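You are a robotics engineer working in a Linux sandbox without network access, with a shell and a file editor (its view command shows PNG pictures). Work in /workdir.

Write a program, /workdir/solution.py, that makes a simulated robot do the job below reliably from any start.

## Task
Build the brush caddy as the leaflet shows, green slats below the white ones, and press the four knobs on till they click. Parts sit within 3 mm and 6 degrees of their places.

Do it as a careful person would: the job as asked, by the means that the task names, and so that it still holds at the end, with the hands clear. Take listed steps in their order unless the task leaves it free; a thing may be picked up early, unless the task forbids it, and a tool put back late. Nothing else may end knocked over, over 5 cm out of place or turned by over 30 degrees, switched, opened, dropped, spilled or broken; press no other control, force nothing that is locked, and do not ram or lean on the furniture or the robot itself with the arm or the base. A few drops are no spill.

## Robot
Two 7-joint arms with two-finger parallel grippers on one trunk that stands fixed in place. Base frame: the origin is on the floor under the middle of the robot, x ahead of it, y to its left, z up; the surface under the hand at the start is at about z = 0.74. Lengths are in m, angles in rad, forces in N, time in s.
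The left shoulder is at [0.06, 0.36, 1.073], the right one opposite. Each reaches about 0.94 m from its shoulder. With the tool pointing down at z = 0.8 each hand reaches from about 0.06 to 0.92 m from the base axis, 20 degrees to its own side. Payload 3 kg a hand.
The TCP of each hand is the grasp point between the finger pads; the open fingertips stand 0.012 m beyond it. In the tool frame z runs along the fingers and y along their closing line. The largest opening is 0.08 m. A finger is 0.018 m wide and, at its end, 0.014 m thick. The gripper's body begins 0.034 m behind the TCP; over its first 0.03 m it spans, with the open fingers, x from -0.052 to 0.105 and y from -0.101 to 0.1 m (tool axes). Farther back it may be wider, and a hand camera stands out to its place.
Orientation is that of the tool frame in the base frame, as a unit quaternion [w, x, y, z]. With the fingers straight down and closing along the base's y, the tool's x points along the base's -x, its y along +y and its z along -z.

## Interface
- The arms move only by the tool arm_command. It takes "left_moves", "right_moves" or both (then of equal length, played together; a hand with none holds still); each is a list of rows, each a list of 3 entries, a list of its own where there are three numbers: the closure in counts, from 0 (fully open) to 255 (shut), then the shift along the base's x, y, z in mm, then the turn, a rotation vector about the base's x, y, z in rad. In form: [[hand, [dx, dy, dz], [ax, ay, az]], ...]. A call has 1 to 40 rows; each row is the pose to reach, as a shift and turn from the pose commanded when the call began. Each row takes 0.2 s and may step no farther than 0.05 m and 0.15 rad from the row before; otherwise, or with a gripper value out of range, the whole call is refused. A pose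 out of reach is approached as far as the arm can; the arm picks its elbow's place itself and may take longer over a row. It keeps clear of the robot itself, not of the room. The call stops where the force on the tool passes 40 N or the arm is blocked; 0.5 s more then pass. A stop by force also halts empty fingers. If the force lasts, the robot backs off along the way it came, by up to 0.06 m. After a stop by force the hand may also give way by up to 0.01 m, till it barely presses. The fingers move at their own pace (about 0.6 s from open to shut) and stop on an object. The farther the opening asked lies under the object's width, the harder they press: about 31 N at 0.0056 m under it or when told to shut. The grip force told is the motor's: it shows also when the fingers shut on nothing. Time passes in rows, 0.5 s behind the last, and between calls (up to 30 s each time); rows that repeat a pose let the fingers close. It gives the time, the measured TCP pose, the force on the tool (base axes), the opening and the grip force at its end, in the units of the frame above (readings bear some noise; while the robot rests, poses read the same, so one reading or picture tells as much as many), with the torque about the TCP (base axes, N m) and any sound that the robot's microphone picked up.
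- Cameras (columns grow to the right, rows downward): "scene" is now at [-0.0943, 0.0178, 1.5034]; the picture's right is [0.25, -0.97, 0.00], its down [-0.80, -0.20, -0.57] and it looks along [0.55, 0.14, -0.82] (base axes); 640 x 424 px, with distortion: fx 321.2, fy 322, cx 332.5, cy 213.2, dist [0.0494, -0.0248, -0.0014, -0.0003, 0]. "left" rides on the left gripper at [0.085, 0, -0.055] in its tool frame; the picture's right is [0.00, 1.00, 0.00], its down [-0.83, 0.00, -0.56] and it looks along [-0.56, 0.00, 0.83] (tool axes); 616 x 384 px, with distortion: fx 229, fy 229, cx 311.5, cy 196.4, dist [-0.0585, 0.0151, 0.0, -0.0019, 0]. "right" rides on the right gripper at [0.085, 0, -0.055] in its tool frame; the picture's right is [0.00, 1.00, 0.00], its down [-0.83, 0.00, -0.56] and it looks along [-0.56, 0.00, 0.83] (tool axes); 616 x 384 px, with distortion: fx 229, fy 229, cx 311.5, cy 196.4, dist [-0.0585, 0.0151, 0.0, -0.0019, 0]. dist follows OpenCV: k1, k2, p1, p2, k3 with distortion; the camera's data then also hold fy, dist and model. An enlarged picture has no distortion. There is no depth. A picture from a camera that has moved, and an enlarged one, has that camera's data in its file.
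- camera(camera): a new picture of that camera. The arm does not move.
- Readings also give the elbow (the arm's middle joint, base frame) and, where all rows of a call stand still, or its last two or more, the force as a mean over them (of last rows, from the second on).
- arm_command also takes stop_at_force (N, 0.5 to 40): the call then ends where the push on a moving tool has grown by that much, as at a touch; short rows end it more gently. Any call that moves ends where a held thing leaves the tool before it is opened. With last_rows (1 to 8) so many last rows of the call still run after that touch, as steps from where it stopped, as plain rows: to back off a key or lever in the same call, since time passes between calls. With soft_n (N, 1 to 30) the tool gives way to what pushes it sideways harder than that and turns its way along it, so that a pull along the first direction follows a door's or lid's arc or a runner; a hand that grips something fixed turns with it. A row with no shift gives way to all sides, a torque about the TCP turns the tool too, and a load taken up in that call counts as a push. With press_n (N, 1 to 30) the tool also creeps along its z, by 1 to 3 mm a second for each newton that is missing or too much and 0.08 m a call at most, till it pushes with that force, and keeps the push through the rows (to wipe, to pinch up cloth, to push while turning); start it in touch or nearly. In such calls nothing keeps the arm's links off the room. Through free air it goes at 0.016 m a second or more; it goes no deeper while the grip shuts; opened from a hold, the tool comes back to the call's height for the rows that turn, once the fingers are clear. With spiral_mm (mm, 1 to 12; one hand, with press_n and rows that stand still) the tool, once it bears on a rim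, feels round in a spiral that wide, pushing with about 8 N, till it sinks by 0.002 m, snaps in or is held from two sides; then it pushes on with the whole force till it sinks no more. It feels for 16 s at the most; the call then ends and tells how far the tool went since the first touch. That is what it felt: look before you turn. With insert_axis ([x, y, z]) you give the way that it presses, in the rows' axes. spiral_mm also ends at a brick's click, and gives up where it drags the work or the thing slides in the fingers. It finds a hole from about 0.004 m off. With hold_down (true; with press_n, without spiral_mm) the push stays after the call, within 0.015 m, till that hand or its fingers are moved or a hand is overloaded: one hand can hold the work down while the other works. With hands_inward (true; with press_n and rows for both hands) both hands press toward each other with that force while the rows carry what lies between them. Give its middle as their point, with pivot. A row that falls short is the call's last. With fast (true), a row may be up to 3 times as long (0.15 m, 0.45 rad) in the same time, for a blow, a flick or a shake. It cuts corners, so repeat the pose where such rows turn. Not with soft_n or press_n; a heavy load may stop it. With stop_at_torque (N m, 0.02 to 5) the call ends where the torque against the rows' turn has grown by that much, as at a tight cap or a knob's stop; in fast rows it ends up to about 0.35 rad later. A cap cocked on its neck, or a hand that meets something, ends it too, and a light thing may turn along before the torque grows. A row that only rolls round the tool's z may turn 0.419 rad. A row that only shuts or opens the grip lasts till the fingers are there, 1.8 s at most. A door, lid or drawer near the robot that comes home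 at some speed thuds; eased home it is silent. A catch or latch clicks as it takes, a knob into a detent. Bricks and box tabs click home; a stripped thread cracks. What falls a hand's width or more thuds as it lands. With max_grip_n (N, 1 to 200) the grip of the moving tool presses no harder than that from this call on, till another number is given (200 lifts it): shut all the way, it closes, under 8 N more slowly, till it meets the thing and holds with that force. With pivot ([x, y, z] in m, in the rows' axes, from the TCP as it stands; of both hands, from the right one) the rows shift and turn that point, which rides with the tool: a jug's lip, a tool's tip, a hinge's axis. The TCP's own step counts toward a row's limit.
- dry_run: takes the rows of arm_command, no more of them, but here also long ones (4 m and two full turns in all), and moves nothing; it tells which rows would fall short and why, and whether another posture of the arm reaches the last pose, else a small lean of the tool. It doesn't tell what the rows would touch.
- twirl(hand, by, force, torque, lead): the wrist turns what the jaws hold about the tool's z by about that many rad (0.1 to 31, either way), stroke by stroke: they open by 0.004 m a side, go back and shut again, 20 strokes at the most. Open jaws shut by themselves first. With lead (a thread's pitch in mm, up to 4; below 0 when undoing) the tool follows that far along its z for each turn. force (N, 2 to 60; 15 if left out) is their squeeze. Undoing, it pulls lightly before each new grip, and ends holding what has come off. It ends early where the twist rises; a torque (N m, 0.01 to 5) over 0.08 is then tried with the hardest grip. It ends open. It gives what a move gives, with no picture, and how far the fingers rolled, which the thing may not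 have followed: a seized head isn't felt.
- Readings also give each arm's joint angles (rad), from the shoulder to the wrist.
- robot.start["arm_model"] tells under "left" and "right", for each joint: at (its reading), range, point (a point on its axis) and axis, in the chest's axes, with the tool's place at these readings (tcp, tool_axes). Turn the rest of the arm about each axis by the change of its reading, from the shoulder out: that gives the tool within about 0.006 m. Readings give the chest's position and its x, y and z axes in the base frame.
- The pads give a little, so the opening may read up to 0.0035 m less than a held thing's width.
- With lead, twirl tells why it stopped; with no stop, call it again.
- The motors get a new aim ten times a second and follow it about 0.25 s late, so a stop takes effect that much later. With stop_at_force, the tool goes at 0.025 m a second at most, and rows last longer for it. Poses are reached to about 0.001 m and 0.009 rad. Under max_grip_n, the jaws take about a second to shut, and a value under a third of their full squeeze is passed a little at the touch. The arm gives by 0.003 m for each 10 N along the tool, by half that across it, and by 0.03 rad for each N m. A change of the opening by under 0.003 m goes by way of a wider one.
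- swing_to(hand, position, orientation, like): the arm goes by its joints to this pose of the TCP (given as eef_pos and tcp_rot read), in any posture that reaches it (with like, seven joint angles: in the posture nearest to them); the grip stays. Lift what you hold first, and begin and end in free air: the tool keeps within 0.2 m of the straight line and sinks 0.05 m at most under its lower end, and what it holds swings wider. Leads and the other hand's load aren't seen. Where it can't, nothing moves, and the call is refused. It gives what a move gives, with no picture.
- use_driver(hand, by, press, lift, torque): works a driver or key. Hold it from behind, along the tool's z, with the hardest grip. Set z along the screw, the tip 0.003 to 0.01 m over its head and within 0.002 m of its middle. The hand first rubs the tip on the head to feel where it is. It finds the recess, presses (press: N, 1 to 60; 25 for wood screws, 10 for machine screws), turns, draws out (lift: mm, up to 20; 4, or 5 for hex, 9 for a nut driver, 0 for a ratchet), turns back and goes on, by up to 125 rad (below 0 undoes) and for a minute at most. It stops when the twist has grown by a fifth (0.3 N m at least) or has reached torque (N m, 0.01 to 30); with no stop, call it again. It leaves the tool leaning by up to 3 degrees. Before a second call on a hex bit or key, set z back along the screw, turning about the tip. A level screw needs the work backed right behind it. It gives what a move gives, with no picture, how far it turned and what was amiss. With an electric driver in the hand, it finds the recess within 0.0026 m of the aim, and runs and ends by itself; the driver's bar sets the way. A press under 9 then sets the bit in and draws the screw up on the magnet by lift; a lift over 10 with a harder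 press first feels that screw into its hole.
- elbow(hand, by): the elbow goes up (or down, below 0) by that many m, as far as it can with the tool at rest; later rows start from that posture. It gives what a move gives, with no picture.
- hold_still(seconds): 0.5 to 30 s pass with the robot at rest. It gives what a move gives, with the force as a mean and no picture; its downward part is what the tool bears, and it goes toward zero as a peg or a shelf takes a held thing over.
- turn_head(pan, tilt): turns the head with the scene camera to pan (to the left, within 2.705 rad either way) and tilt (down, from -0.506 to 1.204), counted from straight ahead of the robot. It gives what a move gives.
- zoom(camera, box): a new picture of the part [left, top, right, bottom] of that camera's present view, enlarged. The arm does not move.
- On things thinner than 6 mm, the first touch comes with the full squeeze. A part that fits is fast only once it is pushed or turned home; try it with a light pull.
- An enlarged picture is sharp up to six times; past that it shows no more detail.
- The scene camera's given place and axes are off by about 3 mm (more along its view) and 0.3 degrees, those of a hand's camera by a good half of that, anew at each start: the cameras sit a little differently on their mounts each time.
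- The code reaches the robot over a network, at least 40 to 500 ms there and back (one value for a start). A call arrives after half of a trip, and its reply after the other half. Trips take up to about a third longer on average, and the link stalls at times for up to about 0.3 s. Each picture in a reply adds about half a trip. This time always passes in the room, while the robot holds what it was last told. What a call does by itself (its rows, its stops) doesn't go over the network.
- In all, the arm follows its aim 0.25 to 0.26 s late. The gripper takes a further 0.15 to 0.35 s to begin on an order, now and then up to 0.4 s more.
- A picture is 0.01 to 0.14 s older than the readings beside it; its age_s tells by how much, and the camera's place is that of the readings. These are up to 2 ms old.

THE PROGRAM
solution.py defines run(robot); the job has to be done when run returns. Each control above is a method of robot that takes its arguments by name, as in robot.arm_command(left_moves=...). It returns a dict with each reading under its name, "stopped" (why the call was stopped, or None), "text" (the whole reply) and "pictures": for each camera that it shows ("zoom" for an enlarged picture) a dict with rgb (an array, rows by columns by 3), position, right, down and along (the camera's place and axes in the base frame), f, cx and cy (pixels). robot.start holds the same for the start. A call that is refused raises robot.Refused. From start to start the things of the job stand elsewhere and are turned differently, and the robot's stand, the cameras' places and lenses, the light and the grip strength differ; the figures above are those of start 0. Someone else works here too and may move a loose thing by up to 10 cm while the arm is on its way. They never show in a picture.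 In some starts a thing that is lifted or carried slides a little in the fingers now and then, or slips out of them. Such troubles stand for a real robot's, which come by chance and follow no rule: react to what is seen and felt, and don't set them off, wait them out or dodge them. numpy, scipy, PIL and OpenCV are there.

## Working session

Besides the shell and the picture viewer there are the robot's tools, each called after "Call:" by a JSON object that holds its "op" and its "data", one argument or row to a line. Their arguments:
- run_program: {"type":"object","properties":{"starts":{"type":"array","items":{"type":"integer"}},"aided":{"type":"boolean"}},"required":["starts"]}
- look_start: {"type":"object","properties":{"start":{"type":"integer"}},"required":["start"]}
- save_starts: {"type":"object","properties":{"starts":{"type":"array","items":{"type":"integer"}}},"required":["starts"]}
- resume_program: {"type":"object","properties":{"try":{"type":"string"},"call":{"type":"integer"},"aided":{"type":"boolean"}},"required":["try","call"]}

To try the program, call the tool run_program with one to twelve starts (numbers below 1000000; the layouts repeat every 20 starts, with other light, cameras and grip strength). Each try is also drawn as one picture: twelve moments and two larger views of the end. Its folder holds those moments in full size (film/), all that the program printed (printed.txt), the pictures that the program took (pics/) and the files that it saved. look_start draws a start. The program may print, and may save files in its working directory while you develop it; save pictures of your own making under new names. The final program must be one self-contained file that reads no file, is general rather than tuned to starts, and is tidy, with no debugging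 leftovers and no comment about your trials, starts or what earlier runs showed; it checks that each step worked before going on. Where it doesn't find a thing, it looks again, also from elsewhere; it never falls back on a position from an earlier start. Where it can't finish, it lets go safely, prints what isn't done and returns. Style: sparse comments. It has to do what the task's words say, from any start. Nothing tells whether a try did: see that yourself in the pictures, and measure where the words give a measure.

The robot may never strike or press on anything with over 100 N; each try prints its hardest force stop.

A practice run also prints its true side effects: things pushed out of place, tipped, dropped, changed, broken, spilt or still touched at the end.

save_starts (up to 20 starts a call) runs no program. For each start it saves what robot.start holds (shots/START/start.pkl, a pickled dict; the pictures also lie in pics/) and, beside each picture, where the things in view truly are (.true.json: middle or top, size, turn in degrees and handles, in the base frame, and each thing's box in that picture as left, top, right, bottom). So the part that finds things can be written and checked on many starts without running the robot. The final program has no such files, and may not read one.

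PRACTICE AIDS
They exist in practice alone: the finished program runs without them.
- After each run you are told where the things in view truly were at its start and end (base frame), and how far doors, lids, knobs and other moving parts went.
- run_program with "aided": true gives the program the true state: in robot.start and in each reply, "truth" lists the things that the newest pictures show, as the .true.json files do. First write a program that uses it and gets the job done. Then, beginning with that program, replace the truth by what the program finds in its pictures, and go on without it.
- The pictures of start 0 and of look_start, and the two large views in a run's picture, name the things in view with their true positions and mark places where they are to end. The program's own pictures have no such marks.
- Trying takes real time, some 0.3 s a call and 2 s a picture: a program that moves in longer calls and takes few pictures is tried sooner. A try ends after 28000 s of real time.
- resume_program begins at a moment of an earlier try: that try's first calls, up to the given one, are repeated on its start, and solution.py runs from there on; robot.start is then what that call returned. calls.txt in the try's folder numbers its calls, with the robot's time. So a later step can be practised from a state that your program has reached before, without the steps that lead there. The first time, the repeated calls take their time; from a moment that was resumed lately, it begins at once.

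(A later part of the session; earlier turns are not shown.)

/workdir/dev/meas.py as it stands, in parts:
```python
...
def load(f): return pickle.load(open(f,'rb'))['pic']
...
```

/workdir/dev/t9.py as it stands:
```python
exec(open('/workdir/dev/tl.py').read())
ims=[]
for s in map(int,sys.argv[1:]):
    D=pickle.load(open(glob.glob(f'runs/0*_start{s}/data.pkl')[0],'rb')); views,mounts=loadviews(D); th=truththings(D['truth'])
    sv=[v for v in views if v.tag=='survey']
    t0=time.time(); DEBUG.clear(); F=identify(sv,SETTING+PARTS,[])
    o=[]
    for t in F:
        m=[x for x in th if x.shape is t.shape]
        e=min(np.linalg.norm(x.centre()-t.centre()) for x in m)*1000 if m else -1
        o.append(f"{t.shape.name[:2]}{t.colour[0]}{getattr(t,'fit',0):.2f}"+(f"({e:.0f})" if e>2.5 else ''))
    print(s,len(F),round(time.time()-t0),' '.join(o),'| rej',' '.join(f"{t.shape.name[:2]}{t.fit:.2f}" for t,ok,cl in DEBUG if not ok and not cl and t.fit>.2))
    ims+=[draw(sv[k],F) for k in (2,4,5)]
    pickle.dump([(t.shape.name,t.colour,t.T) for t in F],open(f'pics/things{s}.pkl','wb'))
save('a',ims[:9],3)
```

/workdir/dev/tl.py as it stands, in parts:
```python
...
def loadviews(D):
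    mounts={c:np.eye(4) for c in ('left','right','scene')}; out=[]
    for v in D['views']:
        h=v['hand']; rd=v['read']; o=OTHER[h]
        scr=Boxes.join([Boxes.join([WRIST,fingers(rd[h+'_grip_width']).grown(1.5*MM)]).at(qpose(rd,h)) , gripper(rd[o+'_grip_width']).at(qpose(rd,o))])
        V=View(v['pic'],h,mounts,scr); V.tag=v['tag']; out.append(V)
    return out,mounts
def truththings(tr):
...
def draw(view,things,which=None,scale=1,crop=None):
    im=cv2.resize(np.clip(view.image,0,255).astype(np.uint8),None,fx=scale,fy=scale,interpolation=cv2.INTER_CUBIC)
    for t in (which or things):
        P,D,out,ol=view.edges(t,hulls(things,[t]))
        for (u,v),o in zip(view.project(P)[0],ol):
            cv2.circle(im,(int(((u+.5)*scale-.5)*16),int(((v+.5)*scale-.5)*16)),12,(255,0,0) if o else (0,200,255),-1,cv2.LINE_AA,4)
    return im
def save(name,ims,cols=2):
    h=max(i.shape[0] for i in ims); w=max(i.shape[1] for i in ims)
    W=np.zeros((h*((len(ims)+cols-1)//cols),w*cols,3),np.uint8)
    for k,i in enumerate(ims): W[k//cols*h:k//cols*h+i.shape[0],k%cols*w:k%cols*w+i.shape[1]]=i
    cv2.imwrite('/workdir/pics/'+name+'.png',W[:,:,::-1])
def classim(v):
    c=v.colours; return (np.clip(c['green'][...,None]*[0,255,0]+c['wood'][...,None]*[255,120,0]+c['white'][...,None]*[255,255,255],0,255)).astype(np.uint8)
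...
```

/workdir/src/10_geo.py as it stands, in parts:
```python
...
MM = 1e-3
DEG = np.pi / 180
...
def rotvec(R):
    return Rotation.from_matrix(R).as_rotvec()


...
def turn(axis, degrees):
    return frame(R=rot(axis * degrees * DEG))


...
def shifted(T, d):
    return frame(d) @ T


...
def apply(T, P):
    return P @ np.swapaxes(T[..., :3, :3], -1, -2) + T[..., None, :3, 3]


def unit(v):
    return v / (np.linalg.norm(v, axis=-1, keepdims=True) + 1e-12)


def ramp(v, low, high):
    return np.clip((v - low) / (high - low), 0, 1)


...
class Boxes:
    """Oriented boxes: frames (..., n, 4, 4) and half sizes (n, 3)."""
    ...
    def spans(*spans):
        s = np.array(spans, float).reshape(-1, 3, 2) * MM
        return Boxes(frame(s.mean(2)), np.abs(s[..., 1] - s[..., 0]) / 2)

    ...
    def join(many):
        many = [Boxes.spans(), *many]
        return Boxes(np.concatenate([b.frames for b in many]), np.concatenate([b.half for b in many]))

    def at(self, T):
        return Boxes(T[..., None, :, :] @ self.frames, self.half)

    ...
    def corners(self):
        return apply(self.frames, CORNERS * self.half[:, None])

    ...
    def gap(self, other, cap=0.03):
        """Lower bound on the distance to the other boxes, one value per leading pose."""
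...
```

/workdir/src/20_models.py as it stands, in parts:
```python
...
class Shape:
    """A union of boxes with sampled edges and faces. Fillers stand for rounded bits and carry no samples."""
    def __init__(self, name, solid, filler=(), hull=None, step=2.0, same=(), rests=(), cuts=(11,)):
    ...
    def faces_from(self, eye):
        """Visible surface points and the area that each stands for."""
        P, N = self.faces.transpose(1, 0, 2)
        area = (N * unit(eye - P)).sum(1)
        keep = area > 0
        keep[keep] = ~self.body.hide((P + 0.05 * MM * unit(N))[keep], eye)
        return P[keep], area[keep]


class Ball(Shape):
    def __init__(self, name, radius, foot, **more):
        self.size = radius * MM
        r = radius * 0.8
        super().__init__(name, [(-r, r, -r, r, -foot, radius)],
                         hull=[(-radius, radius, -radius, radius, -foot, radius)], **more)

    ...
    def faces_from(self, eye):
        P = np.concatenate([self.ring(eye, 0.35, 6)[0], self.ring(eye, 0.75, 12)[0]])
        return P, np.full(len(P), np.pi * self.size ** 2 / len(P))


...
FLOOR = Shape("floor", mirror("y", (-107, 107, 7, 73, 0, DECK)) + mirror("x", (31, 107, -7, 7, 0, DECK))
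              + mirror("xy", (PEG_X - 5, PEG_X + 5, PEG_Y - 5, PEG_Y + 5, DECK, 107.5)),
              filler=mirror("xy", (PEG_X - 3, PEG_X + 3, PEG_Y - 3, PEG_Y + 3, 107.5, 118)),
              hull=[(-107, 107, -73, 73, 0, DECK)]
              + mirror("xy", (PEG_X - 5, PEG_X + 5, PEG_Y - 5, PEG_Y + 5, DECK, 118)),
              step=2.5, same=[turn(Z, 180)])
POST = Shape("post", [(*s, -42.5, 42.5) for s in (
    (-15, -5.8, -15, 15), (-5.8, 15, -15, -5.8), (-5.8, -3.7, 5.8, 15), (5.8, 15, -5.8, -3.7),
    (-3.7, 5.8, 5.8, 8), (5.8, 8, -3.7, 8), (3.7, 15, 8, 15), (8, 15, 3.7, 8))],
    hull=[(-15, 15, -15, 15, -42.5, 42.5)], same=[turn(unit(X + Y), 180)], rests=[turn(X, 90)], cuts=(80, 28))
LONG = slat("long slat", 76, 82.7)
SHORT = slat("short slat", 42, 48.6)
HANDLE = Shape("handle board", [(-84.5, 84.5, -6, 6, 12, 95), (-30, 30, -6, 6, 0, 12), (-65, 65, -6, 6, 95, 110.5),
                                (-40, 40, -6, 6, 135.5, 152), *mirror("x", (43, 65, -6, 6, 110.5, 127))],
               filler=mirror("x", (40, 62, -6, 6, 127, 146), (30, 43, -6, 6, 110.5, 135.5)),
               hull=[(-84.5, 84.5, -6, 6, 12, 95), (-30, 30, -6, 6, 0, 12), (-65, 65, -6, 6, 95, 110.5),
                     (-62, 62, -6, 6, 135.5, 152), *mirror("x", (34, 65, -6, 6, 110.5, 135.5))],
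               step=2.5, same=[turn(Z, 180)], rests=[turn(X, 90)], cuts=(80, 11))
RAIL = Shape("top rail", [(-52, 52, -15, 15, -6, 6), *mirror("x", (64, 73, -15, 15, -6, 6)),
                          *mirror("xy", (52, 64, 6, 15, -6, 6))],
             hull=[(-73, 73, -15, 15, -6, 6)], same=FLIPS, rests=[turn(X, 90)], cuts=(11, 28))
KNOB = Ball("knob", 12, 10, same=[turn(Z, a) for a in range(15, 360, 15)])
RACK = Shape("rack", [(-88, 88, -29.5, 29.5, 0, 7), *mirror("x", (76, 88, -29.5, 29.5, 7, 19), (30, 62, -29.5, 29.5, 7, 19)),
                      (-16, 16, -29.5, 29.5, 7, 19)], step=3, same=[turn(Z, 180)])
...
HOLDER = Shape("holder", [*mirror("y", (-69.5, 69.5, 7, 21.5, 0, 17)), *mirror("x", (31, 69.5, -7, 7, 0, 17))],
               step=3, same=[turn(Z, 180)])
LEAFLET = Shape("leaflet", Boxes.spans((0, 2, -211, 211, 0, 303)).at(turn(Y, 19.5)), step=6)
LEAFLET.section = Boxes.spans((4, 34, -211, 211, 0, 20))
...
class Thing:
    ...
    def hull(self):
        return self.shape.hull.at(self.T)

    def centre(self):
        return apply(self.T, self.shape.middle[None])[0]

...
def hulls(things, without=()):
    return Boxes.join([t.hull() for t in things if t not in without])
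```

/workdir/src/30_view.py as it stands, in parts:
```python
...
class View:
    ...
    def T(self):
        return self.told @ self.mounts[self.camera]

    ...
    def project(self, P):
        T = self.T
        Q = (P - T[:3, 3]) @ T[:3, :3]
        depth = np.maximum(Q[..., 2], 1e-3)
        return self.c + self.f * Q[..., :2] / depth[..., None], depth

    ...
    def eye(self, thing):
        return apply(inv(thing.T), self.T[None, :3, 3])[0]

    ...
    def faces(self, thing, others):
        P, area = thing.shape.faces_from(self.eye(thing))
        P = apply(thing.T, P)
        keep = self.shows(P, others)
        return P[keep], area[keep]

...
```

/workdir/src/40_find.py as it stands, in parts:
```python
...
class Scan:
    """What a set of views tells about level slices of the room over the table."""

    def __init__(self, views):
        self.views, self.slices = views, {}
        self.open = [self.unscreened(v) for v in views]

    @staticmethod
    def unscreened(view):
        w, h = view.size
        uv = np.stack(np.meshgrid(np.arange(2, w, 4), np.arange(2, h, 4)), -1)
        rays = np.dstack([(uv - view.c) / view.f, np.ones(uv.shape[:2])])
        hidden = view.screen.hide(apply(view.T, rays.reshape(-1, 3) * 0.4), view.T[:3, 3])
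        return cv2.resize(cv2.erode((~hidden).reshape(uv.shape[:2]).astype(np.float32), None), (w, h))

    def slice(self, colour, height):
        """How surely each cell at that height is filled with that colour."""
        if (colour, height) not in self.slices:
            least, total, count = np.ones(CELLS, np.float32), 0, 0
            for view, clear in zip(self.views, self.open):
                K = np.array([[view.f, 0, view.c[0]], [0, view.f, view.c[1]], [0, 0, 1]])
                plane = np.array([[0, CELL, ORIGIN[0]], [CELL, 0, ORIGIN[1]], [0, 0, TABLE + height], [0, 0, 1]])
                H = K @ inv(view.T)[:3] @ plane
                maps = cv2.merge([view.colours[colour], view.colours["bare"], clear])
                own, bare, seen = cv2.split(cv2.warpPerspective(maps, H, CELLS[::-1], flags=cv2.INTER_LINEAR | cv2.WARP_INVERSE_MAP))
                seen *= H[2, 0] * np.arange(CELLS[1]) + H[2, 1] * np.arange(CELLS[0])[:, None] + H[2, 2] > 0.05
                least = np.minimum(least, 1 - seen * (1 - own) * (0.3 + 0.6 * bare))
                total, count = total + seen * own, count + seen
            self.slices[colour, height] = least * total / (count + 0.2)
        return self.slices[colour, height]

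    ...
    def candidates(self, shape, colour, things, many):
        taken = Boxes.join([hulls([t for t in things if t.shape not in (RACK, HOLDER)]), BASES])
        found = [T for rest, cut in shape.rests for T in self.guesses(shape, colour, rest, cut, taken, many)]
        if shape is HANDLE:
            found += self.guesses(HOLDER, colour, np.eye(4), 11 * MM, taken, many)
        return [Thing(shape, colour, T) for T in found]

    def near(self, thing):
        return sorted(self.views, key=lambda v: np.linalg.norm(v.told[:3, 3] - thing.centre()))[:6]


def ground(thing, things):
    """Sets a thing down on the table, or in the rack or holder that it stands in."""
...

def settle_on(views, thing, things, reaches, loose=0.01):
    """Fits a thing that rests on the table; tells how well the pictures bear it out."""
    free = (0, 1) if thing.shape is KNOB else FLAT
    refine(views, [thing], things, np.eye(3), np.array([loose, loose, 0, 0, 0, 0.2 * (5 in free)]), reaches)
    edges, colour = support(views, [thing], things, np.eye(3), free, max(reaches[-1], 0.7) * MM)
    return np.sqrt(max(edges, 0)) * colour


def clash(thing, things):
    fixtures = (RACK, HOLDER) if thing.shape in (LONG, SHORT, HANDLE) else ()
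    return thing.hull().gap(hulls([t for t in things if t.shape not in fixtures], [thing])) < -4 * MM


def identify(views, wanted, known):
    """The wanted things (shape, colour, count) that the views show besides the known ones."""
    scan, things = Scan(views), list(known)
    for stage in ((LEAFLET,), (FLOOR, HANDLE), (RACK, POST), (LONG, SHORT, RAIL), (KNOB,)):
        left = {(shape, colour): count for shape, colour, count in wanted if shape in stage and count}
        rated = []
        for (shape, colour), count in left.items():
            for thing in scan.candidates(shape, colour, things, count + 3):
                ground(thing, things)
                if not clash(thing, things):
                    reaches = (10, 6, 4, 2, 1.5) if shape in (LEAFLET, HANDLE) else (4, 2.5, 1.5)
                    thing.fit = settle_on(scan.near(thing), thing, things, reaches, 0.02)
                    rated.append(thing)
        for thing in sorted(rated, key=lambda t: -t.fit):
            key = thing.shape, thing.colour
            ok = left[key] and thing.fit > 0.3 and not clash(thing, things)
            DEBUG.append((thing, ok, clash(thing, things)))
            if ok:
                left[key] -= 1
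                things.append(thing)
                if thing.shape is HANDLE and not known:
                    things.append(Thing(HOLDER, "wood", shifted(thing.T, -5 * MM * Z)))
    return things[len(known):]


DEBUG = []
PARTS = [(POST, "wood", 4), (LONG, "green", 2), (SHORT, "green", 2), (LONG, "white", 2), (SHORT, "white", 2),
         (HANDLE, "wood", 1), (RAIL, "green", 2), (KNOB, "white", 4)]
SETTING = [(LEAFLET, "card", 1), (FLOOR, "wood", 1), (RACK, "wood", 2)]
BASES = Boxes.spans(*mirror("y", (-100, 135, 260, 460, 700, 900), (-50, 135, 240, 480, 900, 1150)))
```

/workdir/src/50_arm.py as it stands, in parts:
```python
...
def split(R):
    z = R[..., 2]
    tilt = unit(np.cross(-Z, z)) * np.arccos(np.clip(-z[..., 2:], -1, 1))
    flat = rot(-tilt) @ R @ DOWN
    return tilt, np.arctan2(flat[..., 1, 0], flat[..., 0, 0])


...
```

View /workdir/pics/a.png

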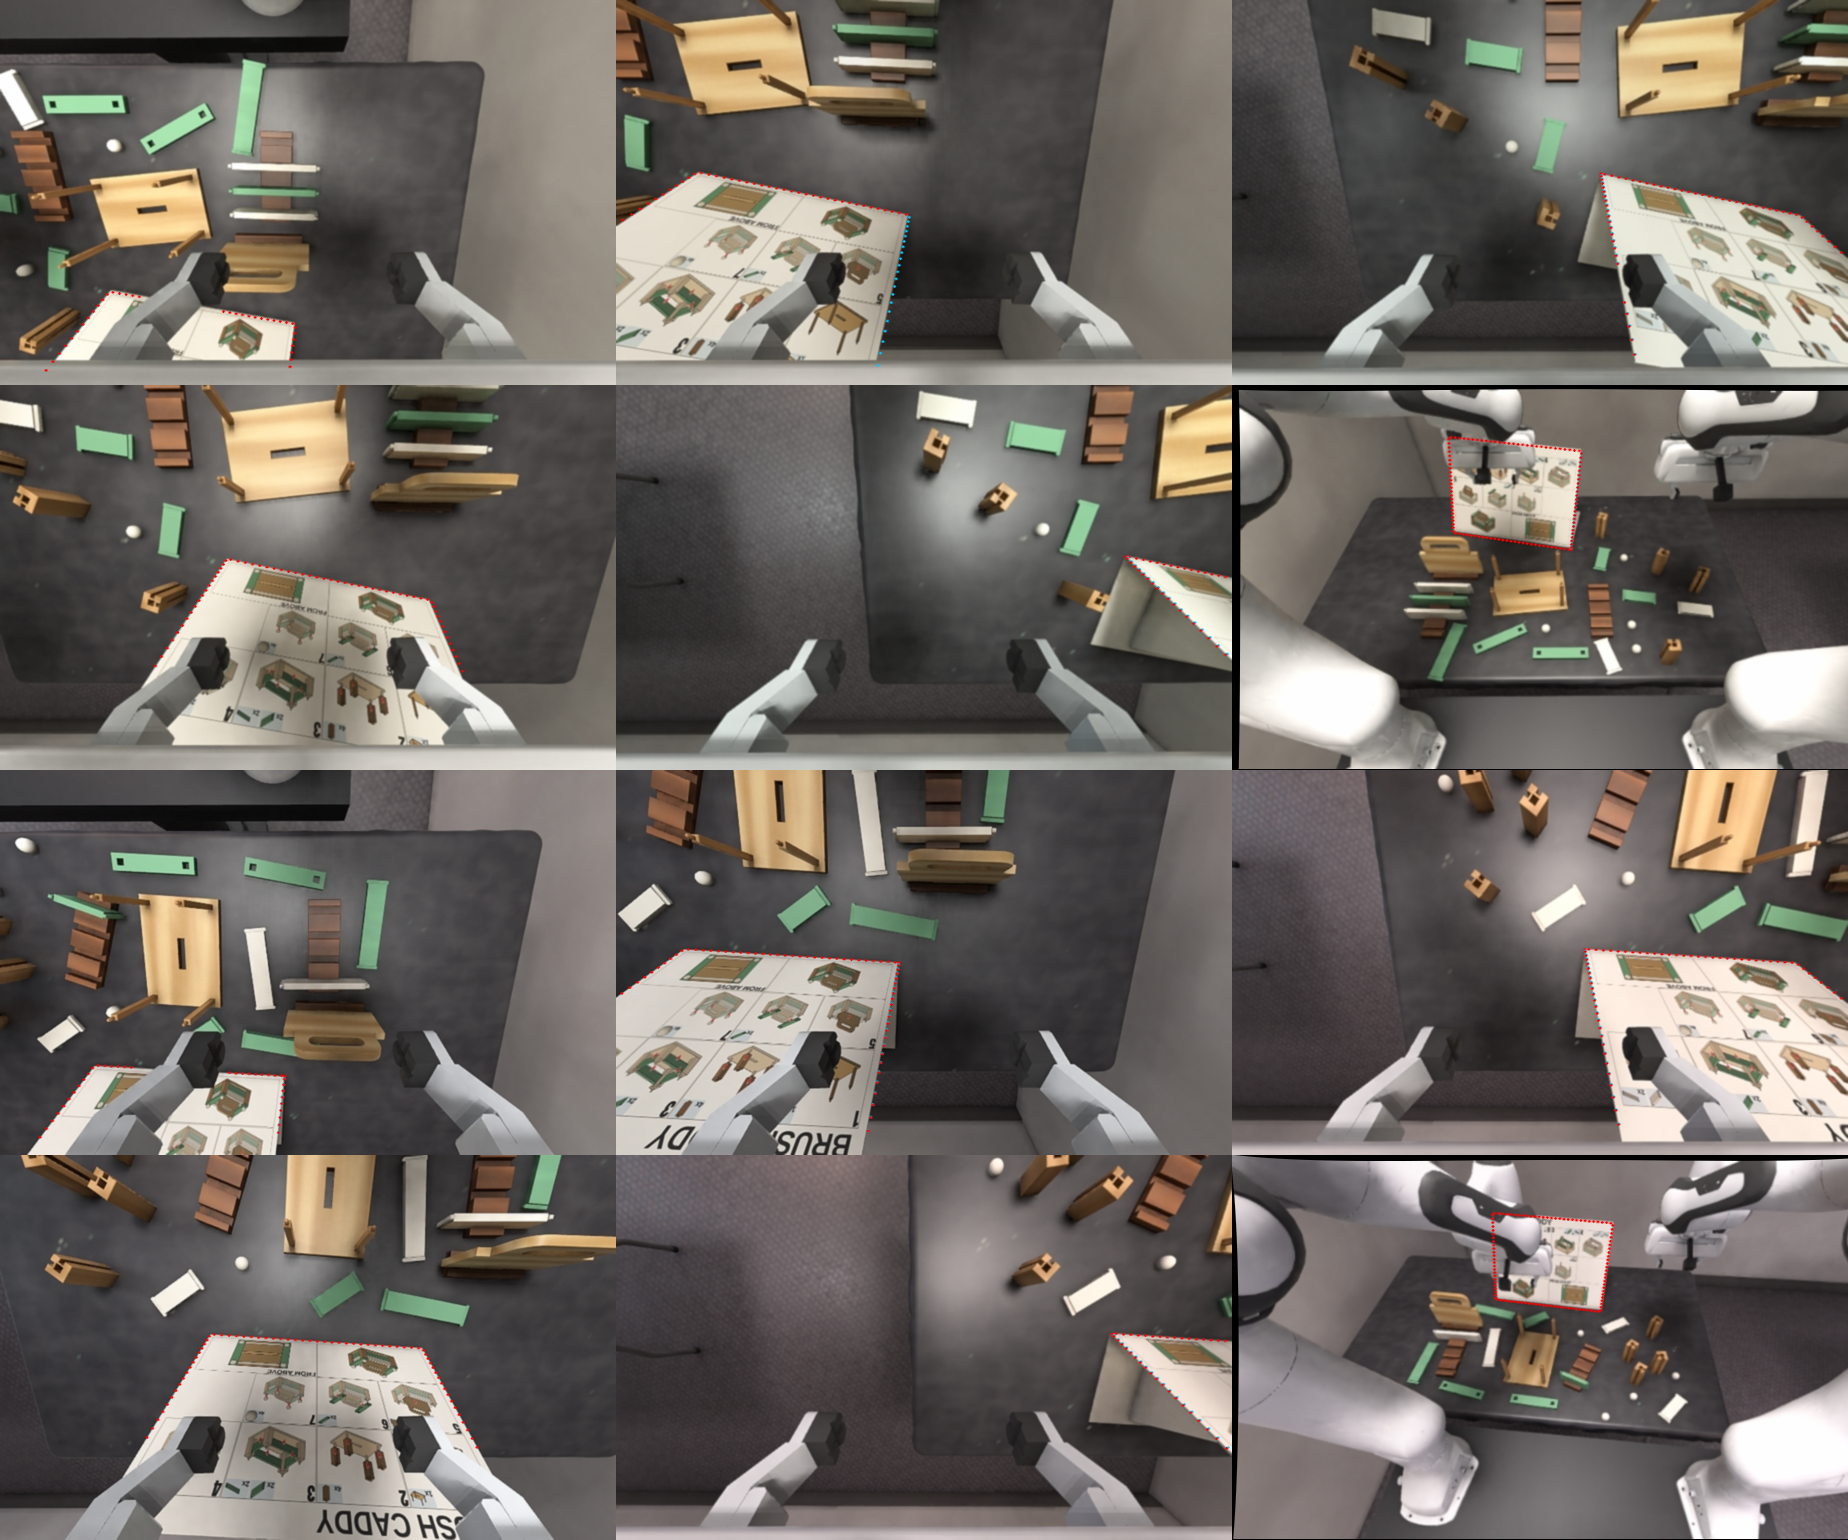

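```bash
cd /workdir && python3 - <<'E'
s=open('src/20_models.py').read()
a=s.index('LEAFLET = Shape'); b=s.index('WRIST = ')
s=s[:a]+'''LEAFLET = Shape("leaflet", Boxes.spans((0, 2, -211, 211, 0, 303)).at(turn(Y, 30)), step=6)
LEAFLET.section = Boxes.spans((4, 34, -211, 211, 0, 20))
LEAFLET.hull = Boxes.join([Boxes.spans((-2, 90, -211, 211, 0, 308)).at(turn(Y, 30)),
                           Boxes.spans((90, 210, -211, 211, 0, 150))])

'''+s[b:]
open('src/20_models.py','w').write(s)
s=open('src/40_find.py').read()
s=s.replace('''    def __init__(self, views):
        self.views, self.slices = views, {}
        self.open = [self.unscreened(v) for v in views]
''','''    def __init__(self, views):
        self.views, self.slices, self.known = views, {}, []
        self.open = [self.unscreened(v) for v in views]

    def explain(self, known):
        self.slices, self.known = {}, list(known)
''')
s=s.replace('''                maps = cv2.merge([view.colours[colour], view.colours["bare"], clear])
''','''                clear = clear.copy()
                for box in hulls([t for t in self.known if t.colour in (colour, "card")]).corners():
                    outline = np.clip(view.project(box)[0], -2e4, 2e4).round().astype(np.int32)
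                    cv2.fillConvexPoly(clear, cv2.convexHull(outline), 0)
                maps = cv2.merge([view.colours[colour], view.colours["bare"], clear])
''')
s=s.replace('''def settle_on(views, thing, things, reaches, loose=0.01):''','''def settle_on(views, thing, things, reaches, loose=0.01, sink=0.0):''')
s=s.replace("np.array([loose, loose, 0, 0, 0,","np.array([loose, loose, sink, 0, 0,")
a=s.index("def identify"); b=s.index("DEBUG = []")
s=s[:a]+'''def identify(views, wanted, known):
    """The wanted things (shape, colour, count) that the views show besides the known ones."""
    scan, things = Scan(views), list(known)
    for stage in ((LEAFLET,), (FLOOR, HANDLE), (POST, LONG, SHORT, RAIL), (RACK, KNOB)):
        left = {(shape, colour): count for shape, colour, count in wanted if shape in stage and count}
        scan.explain(things)
        rated = []
        for (shape, colour), count in left.items():
            for thing in scan.candidates(shape, colour, things, count + 3):
                ground(thing, things)
                if not clash(thing, things):
                    reaches = (10, 6, 4, 2, 1.5) if shape in (LEAFLET, HANDLE) else (4, 2.5, 1.5)
                    sink = 3 * MM if shape in (LONG, SHORT, LEAFLET) and thing.T[2, 2] > 0.9 else 0
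                    thing.fit = settle_on(scan.near(thing), thing, things, reaches, 0.02, sink)
                    rated.append(thing)
        for thing in sorted(rated, key=lambda t: -t.fit):
            key = thing.shape, thing.colour
            ok = left[key] and thing.fit > 0.3 and not clash(thing, things)
            DEBUG.append((thing, ok, clash(thing, things)))
            if ok:
                left[key] -= 1
                things.append(thing)
                if thing.shape is HANDLE and not known:
                    things.append(Thing(HOLDER, "wood", shifted(thing.T, -5 * MM * Z)))
    for thing in things[len(known):]:
        if thing.shape in (LONG, SHORT):
            ground(thing, things)
    return things[len(known):]


'''+s[b:]
s=s.replace('''    fixtures = (RACK, HOLDER) if thing.shape in (LONG, SHORT, HANDLE) else ()
    return thing.hull().gap(hulls([t for t in things if t.shape not in fixtures], [thing])) < -4 * MM''','''    nested = [t for t in things if {t.shape, thing.shape} in ({RACK, LONG}, {RACK, SHORT}, {HOLDER, HANDLE})]
    return thing.hull().gap(hulls(things, [thing, *nested])) < -4 * MM''')
s=s.replace('''        taken = Boxes.join([hulls([t for t in things if t.shape not in (RACK, HOLDER)]), BASES])''','''        taken = Boxes.join([hulls([t for t in things if RACK not in (t.shape, shape) and t.shape is not HOLDER]), BASES])''')
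open('src/40_find.py','w').write(s)
E
python3 dev/t9.py 40 41 42 43 44 45 46 > /tmp/o1 & python3 dev/t9.py 47 48 49 20 21 22 23 > /tmp/o2; wait; cat /tmp/o1 /tmp/o2
```

```text
40 24 18 lec0.94 flw0.92 haw0.88 how0.00 tog0.88 pow0.85 shg0.84 pow0.81 pow0.80 tog0.80 pow0.79 low0.77 shw0.77 shg0.73 shw0.69 log0.67(5) log0.61(5) low0.54 raw0.87 raw0.82 knw0.74 knw0.71 knw0.68 knw0.61 | rej le0.22 ha0.28 sh0.70 to0.65 po0.56 po0.55 po0.53 po0.52 po0.50 po0.47 po0.47 po0.28 po0.22 po0.22
41 23 18 haw0.87 how0.00 flw0.81 shg0.81 pow0.79 tog0.78(3) tog0.77 log0.77 pow0.76 pow0.76 shw0.76 low0.75 log0.73 shg0.69 pow0.68 low0.41(416) shw0.36 raw0.76 knw0.73 knw0.72 raw0.67 knw0.66 knw0.47 | rej po0.52 po0.47 po0.47 po0.43 sh0.36 po0.35 sh0.33 po0.33 po0.30 po0.24 kn0.43 kn0.41 kn0.40
42 23 17 lec0.74 haw0.77 how0.00 flw0.72(4) shg0.81 pow0.77(3) tog0.77 shw0.75(3) pow0.75 pow0.74(3) log0.73(4) tog0.73(5) shg0.71(5) log0.70 pow0.70 low0.69(3) low0.48 knw0.80 knw0.79 knw0.65 raw0.65 raw0.58 knw0.50 | rej po0.52 po0.47 po0.33
43 23 17 lec0.89 flw0.86 haw0.83 how0.00 tog0.86(3) shw0.86 low0.85 shg0.84(4) log0.82(4) shw0.81(3) pow0.81(4) tog0.81 shg0.80(4) pow0.79 pow0.75(5) pow0.75(4) log0.74(4) low0.44(4) knw0.88 raw0.77 knw0.75 knw0.68 knw0.66 | rej le0.20 le0.20 po0.48 po0.47 po0.43 po0.39 po0.27 lo0.24 ra0.28
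44 22 17 lec0.71 haw0.76(4) how0.00 flw0.74 pow0.76 pow0.76 tog0.76 pow0.75 tog0.74 log0.73 low0.71(4) log0.68(3) pow0.66 shg0.66(6) low0.64(5) shw0.62 knw0.79 knw0.77 raw0.74 raw0.74 knw0.66 knw0.56 | rej po0.58 po0.55 po0.55 po0.54 po0.50 lo0.40 po0.23 kn0.50 kn0.25
45 22 17 lec0.82 flw0.91(3) haw0.87(3) how0.00 tog0.92(3) tog0.89(3) pow0.87(3) pow0.85 log0.84(3) log0.82(5) pow0.82 shw0.81(4) pow0.77(3) low0.76(4) shg0.58(3) low0.49(5) raw0.84 knw0.74 knw0.70 knw0.69 raw0.63 knw0.63 | rej le0.24 le0.23 le0.22 po0.54 po0.52 po0.50 po0.47 po0.37 kn0.60 kn0.56
46 24 16 lec0.74 flw0.90 haw0.77 how0.00 pow0.85(3) tog0.84 tog0.84(3) shg0.82 pow0.82(3) shw0.79(4) pow0.78(3) pow0.77(3) shw0.74(4) log0.72 shg0.69(3) low0.57 low0.47 log0.39(23) raw0.81 raw0.74 knw0.72 knw0.71 knw0.66 knw0.65 | rej ha0.27 ha0.23 po0.56 sh0.49 po0.46 po0.27 sh0.22 kn0.64 kn0.42
47 23 18 lec0.91 flw0.87 haw0.86 how0.00 tog0.93 shg0.90 shw0.84 tog0.84 pow0.83 log0.83 pow0.81 shw0.80 log0.80 pow0.79 pow0.78 low0.55 low0.48 knw0.87 knw0.82 knw0.81 knw0.80 raw0.78 raw0.67 | rej po0.43 po0.43 po0.43 po0.41 po0.27
48 24 18 lec0.81 flw0.83 haw0.81(3) how0.00 shg0.91(3) log0.86(3) tog0.85 shg0.84 pow0.82 tog0.81(3) shw0.80 shw0.79 log0.78(3) pow0.76(3) pow0.75 pow0.73 low0.51(3) low0.38(3) knw0.75 raw0.73 knw0.73 knw0.66 raw0.62 knw0.62 | rej po0.41 po0.41 po0.40
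49 22 17 lec0.75 flw0.86 haw0.77 how0.00 pow0.89 pow0.86 pow0.83 tog0.83 log0.80 shw0.78 pow0.78 tog0.77 log0.74(3) low0.72 shw0.71 low0.53(3) raw0.90 knw0.76 knw0.75 knw0.71 knw0.65 raw0.65 | rej ha0.32 po0.56 po0.55 po0.51 po0.50 po0.46 po0.46 po0.25 to0.20
20 24 17 lec0.69 haw0.86(3) how0.00 flw0.83 tog0.82 log0.81(3) pow0.80 pow0.79 pow0.76 pow0.76 shw0.74 shg0.73(3) tog0.73 shg0.71 shw0.66 log0.65(9) low0.63(4) low0.51 raw0.82 raw0.70 knw0.66 knw0.65 knw0.65 knw0.63 | rej to0.71 po0.56 po0.53 po0.49 po0.44 po0.42 po0.41 po0.32 po0.25 po0.21
21 0 11  | rej Traceback (most recent call last):
  File "/workdir/dev/t9.py", line 13, in <module>
    ims+=[draw(sv[k],F) for k in (2,4,5)]
               ~~^^^
IndexError: list index out of range
```

```bash
cd /workdir && cat > dev/t9.py <<'E'
exec(open('/workdir/dev/tl.py').read())
def rec(s): return pickle.load(open([f for f in sorted(glob.glob(f'runs/0*_start{s}/data.pkl')) if '011_' not in f][-1],'rb'))
if __name__=='__main__':
  for s in map(int,sys.argv[1:]):
    D=rec(s); views,mounts=loadviews(D); th=truththings(D['truth'])
    sv=[v for v in views if v.tag=='survey']
    t0=time.time(); DEBUG.clear(); F=identify(sv,SETTING+PARTS,[])
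    o=[]
    for t in F:
        m=[x for x in th if x.shape is t.shape]
        e=min(np.linalg.norm(x.centre()-t.centre()) for x in m)*1000 if m else -1
        if e>4 or getattr(t,'fit',1)<.6: o.append(f"{t.shape.name[:2]}{t.colour[0]}{getattr(t,'fit',0):.2f}"+(f"({e:.0f})" if e>2.5 else ''))
    miss=[x for x in th if not any(t.shape is x.shape and np.linalg.norm(x.centre()-t.centre())<.01 for t in F)]
    print(s,len(F),round(time.time()-t0),' '.join(o),'| MISS',[(x.shape.name,x.centre().round(3).tolist()) for x in miss],'| rej',' '.join(f"{t.shape.name[:2]}{t.fit:.2f}" for t,ok,cl in DEBUG if not ok and not cl and t.fit>.58))
    ims=[]
    for x in miss+[t for t in F if getattr(t,'fit',1)<.45]:
        for v in sorted(sv,key=lambda v:np.linalg.norm(v.told[:3,3]-x.centre()))[:3]:
            u=v.project(x.centre())[0]
            for im in (draw(v,F),classim(v)): ims.append(cv2.resize(cv2.getRectSubPix(im,(130,130),tuple(map(float,u))),(260,260)))
    if ims: save(f'm{s}',ims,6)
    pickle.dump([(t.shape.name,t.colour,t.T) for t in F],open(f'pics/things{s}.pkl','wb'))
E
rm -f pics/m*.png; python3 dev/t9.py 41 42 43 44 > /tmp/o1 & python3 dev/t9.py 45 46 47 49 > /tmp/o2; wait; cat /tmp/o1 /tmp/o2; python3 - <<'E'
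import cv2,glob,numpy as np
cv2.imwrite('/workdir/pics/a.png',cv2.resize(np.vstack([cv2.imread(f) for f in sorted(glob.glob('/workdir/pics/m4*.png'))]),None,fx=.62,fy=.62,interpolation=cv2.INTER_AREA))
E
```

```text
41 23 18 low0.41(416) shw0.36 knw0.47 | MISS [('long slat', [0.796, 0.293, 0.746])] | rej 
42 23 18 tog0.73(5) shg0.71(5) low0.48 raw0.58 knw0.50 | MISS [('short slat', [0.573, -0.184, 0.765])] | rej 
43 23 16 log0.82(4) shg0.80(4) pow0.75(5) log0.74(4) low0.44(4) | MISS [] | rej 
44 22 17 haw0.76(4) low0.71(4) shg0.66(6) low0.64(5) knw0.56 | MISS [('short slat', [0.632, -0.452, 0.746]), ('short slat', [0.604, -0.27, 0.746])] | rej po0.58
45 22 17 log0.82(5) low0.76(4) shg0.58(3) low0.49(5) | MISS [('short slat', [0.466, -0.042, 0.746]), ('short slat', [0.608, -0.052, 0.746])] | rej kn0.60
46 24 18 shw0.79(4) shw0.74(4) low0.57 low0.47 log0.39(23) | MISS [('long slat', [0.694, 0.305, 0.746])] | rej kn0.64
47 23 17 low0.55 low0.48 | MISS [('short slat', [0.622, -0.064, 0.746])] | rej 
49 22 17 low0.53(3) | MISS [('short slat', [0.268, -0.169, 0.746]), ('short slat', [0.313, -0.441, 0.746])] | rej 
```

View /workdir/pics/a.png

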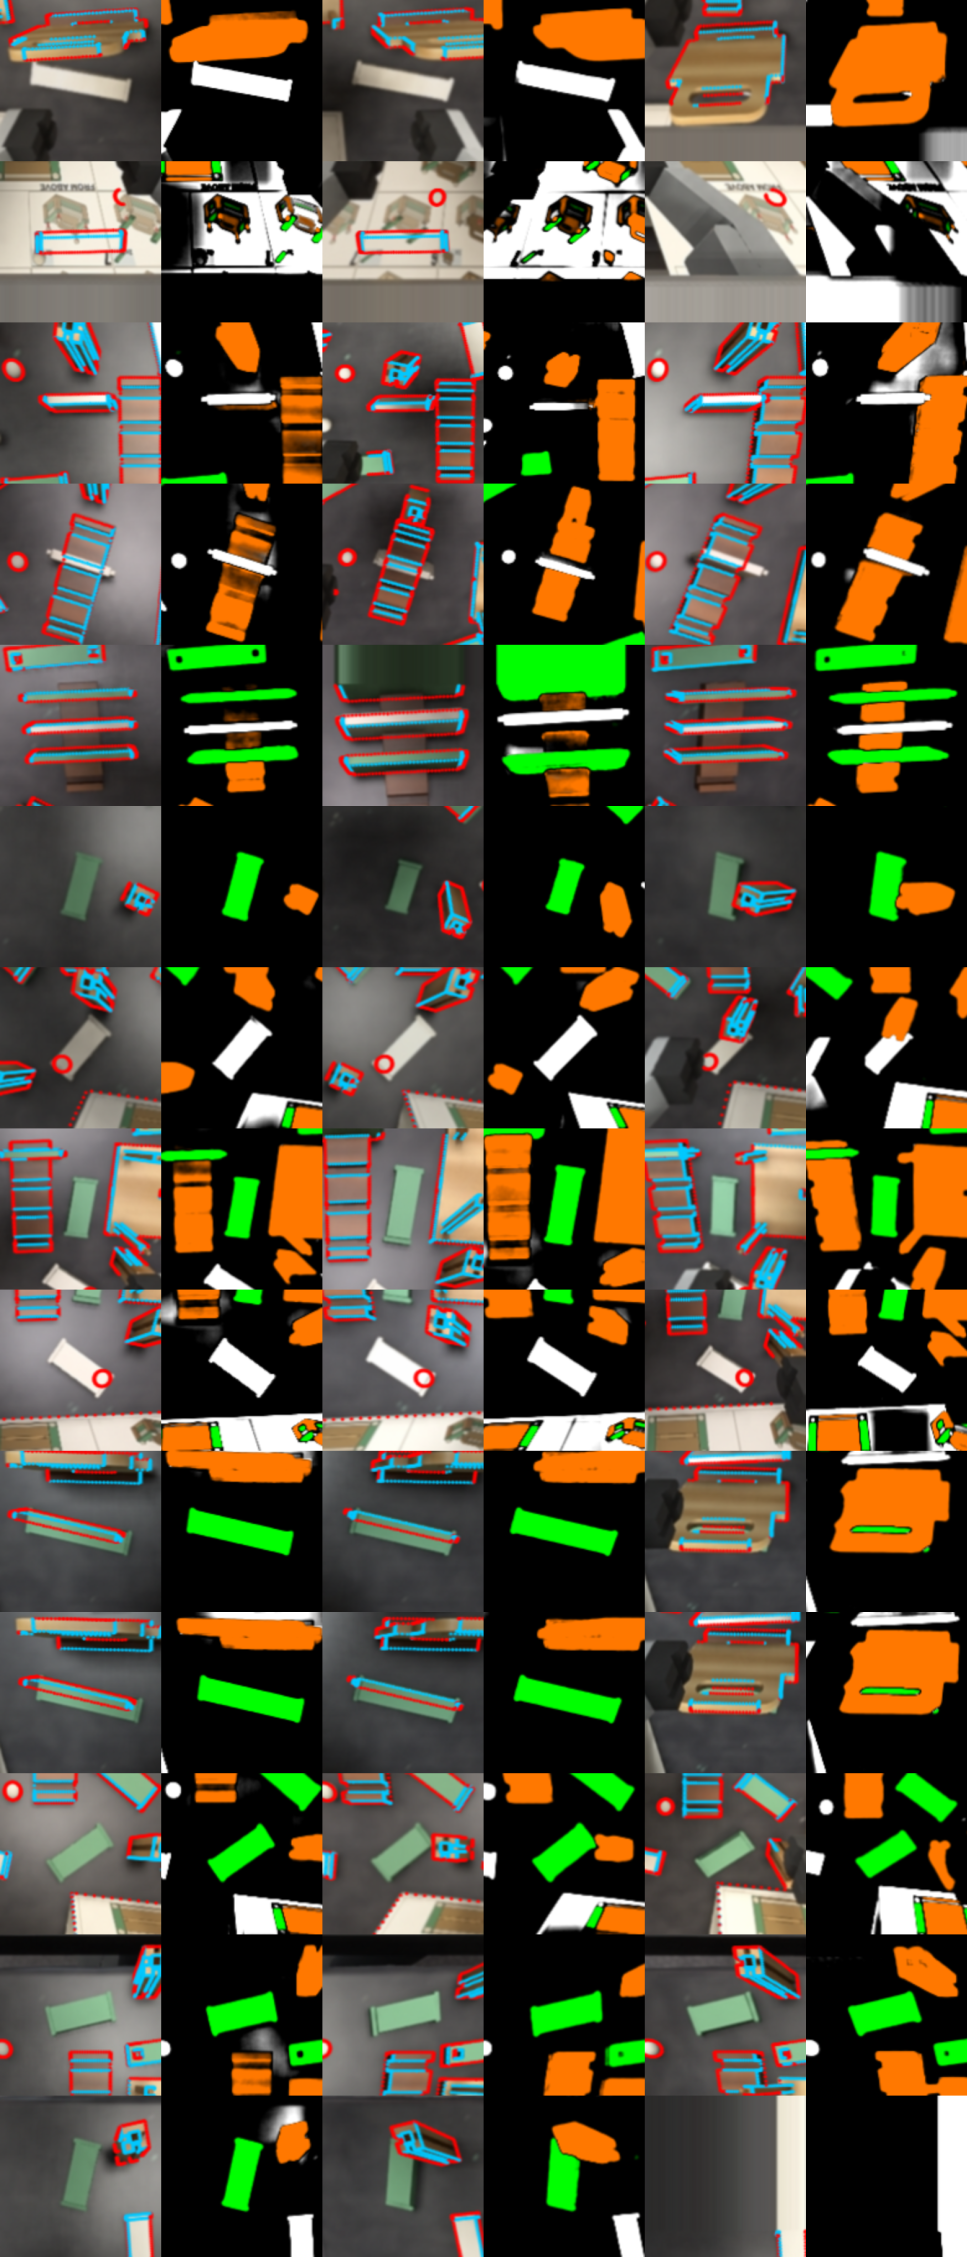

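```bash
cd /workdir && python3 - <<'E'
s=open('src/20_models.py').read()
s=s.replace('''        """Visible surface points and the area that each stands for."""''','''        """Visible surface points, their normals and the area that each stands for."""''')
s=s.replace("        return P[keep], area[keep]\n","        return P[keep], unit(N[keep]), area[keep]\n")
s=s.replace("        return P, np.full(len(P), np.pi","        return P, unit(P), np.full(len(P), np.pi")
open('src/20_models.py','w').write(s)
s=open('src/30_view.py').read()
s=s.replace('''        P, area = thing.shape.faces_from(self.eye(thing))
        P = apply(thing.T, P)
''','''        P, N, area = thing.shape.faces_from(self.eye(thing))
        P = apply(thing.T, P)
        if thing.colour == "white":  # its shaded sides are as grey as the table
            area = area * (0.15 + 0.85 * ramp(N @ thing.T[2, :3], 0, 0.7))
''')
open('src/30_view.py','w').write(s)
s=open('src/40_find.py').read()
a=s.index("def identify"); b=s.index("    for thing in things[len(known):]:")
s=s[:a]+'''def identify(views, wanted, known):
    """The wanted things (shape, colour, count) that the views show besides the known ones, the clearest first."""
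    scan, things = Scan(views), list(known)
    left = {(shape, colour): count for shape, colour, count in wanted}
    stages = (FLOOR, HANDLE), (LONG, RAIL), (SHORT,), (RACK, POST), (KNOB,)
    for bar, stage in [(0.3, (LEAFLET,)), *itertools.product((0.64, 0.55, 0.45, 0.35), stages)]:
        scan.explain(things)
        rated = []
        for (shape, colour), count in left.items():
            for thing in scan.candidates(shape, colour, things, count + 3) if count and shape in stage else ():
                ground(thing, things)
                if not clash(thing, things):
                    reaches = (15, 10, 6, 4, 2, 1.5) if shape in (LEAFLET, HANDLE) else (5, 3, 2, 1.5)
                    sink = 3 * MM if shape in (LONG, SHORT, LEAFLET) and thing.T[2, 2] > 0.9 else 0
                    thing.fit = settle_on(scan.near(thing), thing, things, reaches, 0.02, sink)
                    rated.append(thing)
        for thing in sorted(rated, key=lambda t: -t.fit):
            key = thing.shape, thing.colour
            ok = left[key] and thing.fit > bar and not clash(thing, things)
            DEBUG.append((thing, ok, clash(thing, things)))
            if ok:
                left[key] -= 1
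                things.append(thing)
                if thing.shape is HANDLE and not known:
                    things.append(Thing(HOLDER, "wood", shifted(thing.T, -5 * MM * Z)))
'''+s[b:]
open('src/40_find.py','w').write(s)
E
cat > dev/t11.py <<'E'
exec(open('/workdir/dev/t9.py').read().split("if __name__")[0])
D=rec(41); views,mounts=loadviews(D); sv=views[:8]; sc=Scan(sv)
f=sc.slice('card',.011); cv2.imwrite('pics/a.png',np.hstack([(f*255).astype(np.uint8)[::-1,::-1][:384]]+[(sv[k].colours['card']*sc.open[k]*255).astype(np.uint8) for k in (3,4)]))
for t in sc.candidates(LEAFLET,'card',[],6):
    print(t.T[:3,3],rotvec(t.T[:3,:3])[2]/DEG,end=' '); print(settle_on(sc.near(t),t,[],(15,10,6,4,2,1.5),.02,.003),t.T[:3,3])
E
python3 dev/t11.py
```

```text
Traceback (most recent call last):
  File "/workdir/dev/t11.py", line 3, in <module>
    f=sc.slice('card',.011); cv2.imwrite('pics/a.png',np.hstack([(f*255).astype(np.uint8)[::-1,::-1][:384]]+[(sv[k].colours['card']*sc.open[k]*255).astype(np.uint8) for k in (3,4)]))
                                                      ~~~~~~~~~^^^^^^^^^^^^^^^^^^^^^^^^^^^^^^^^^^^^^^^^^^^^^^^^^^^^^^^^^^^^^^^^^^^^^^^^^^^^^^^^^^^^^^^^^^^^^^^^^^^^^^^^^^^^^^^^^^^^^^
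ValueError: all the input array dimensions except for the concatenation axis must match exactly, but along dimension 0, the array at index 0 has size 384 and the array at index 1 has size 385
```

View /workdir/pics/a.png

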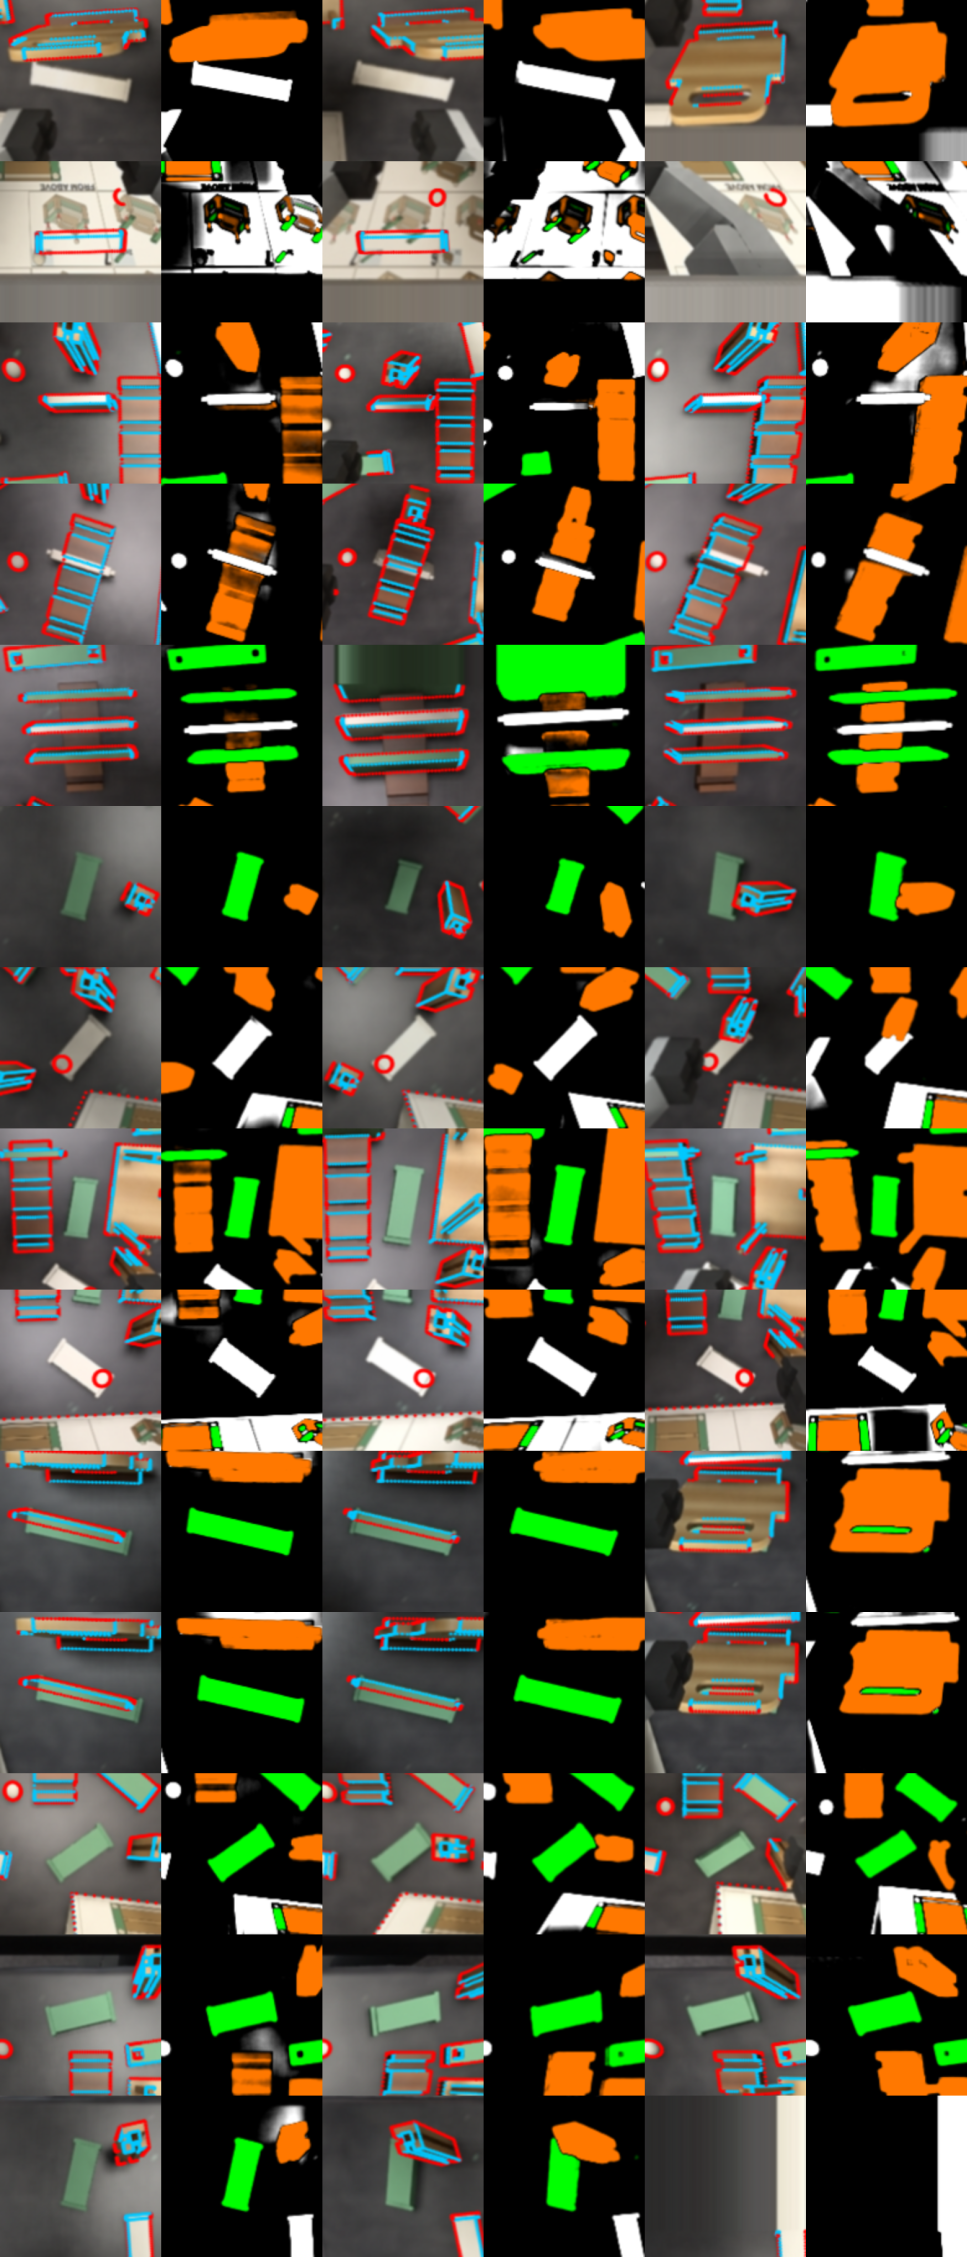

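```bash
cd /workdir && sed -i 's/\*255).astype(np.uint8) for k in (3,4)/*255).astype(np.uint8)[:384,:616] for k in (3,4)/' dev/t11.py && python3 dev/t11.py
```

```text
[0.53 0.08 0.74] -50.0 0.1770423988966346 [0.53 0.07 0.74]
[0.52 0.07 0.74] -50.0 0.16500387292286367 [0.51 0.06 0.75]
[0.35 0.72 0.74] -89.99999999999999 0.04010701315369925 [0.35 0.69 0.74]
[0.38 0.12 0.74] 0.0 0.19188113669519316 [0.38 0.12 0.74]
[1.07 0.06 0.74] 0.0 0.25051917132075086 [1.06 0.06 0.74]
[1.07 0.01 0.74] 0.0 0.3473353952110437 [1.06 0.   0.74]
```

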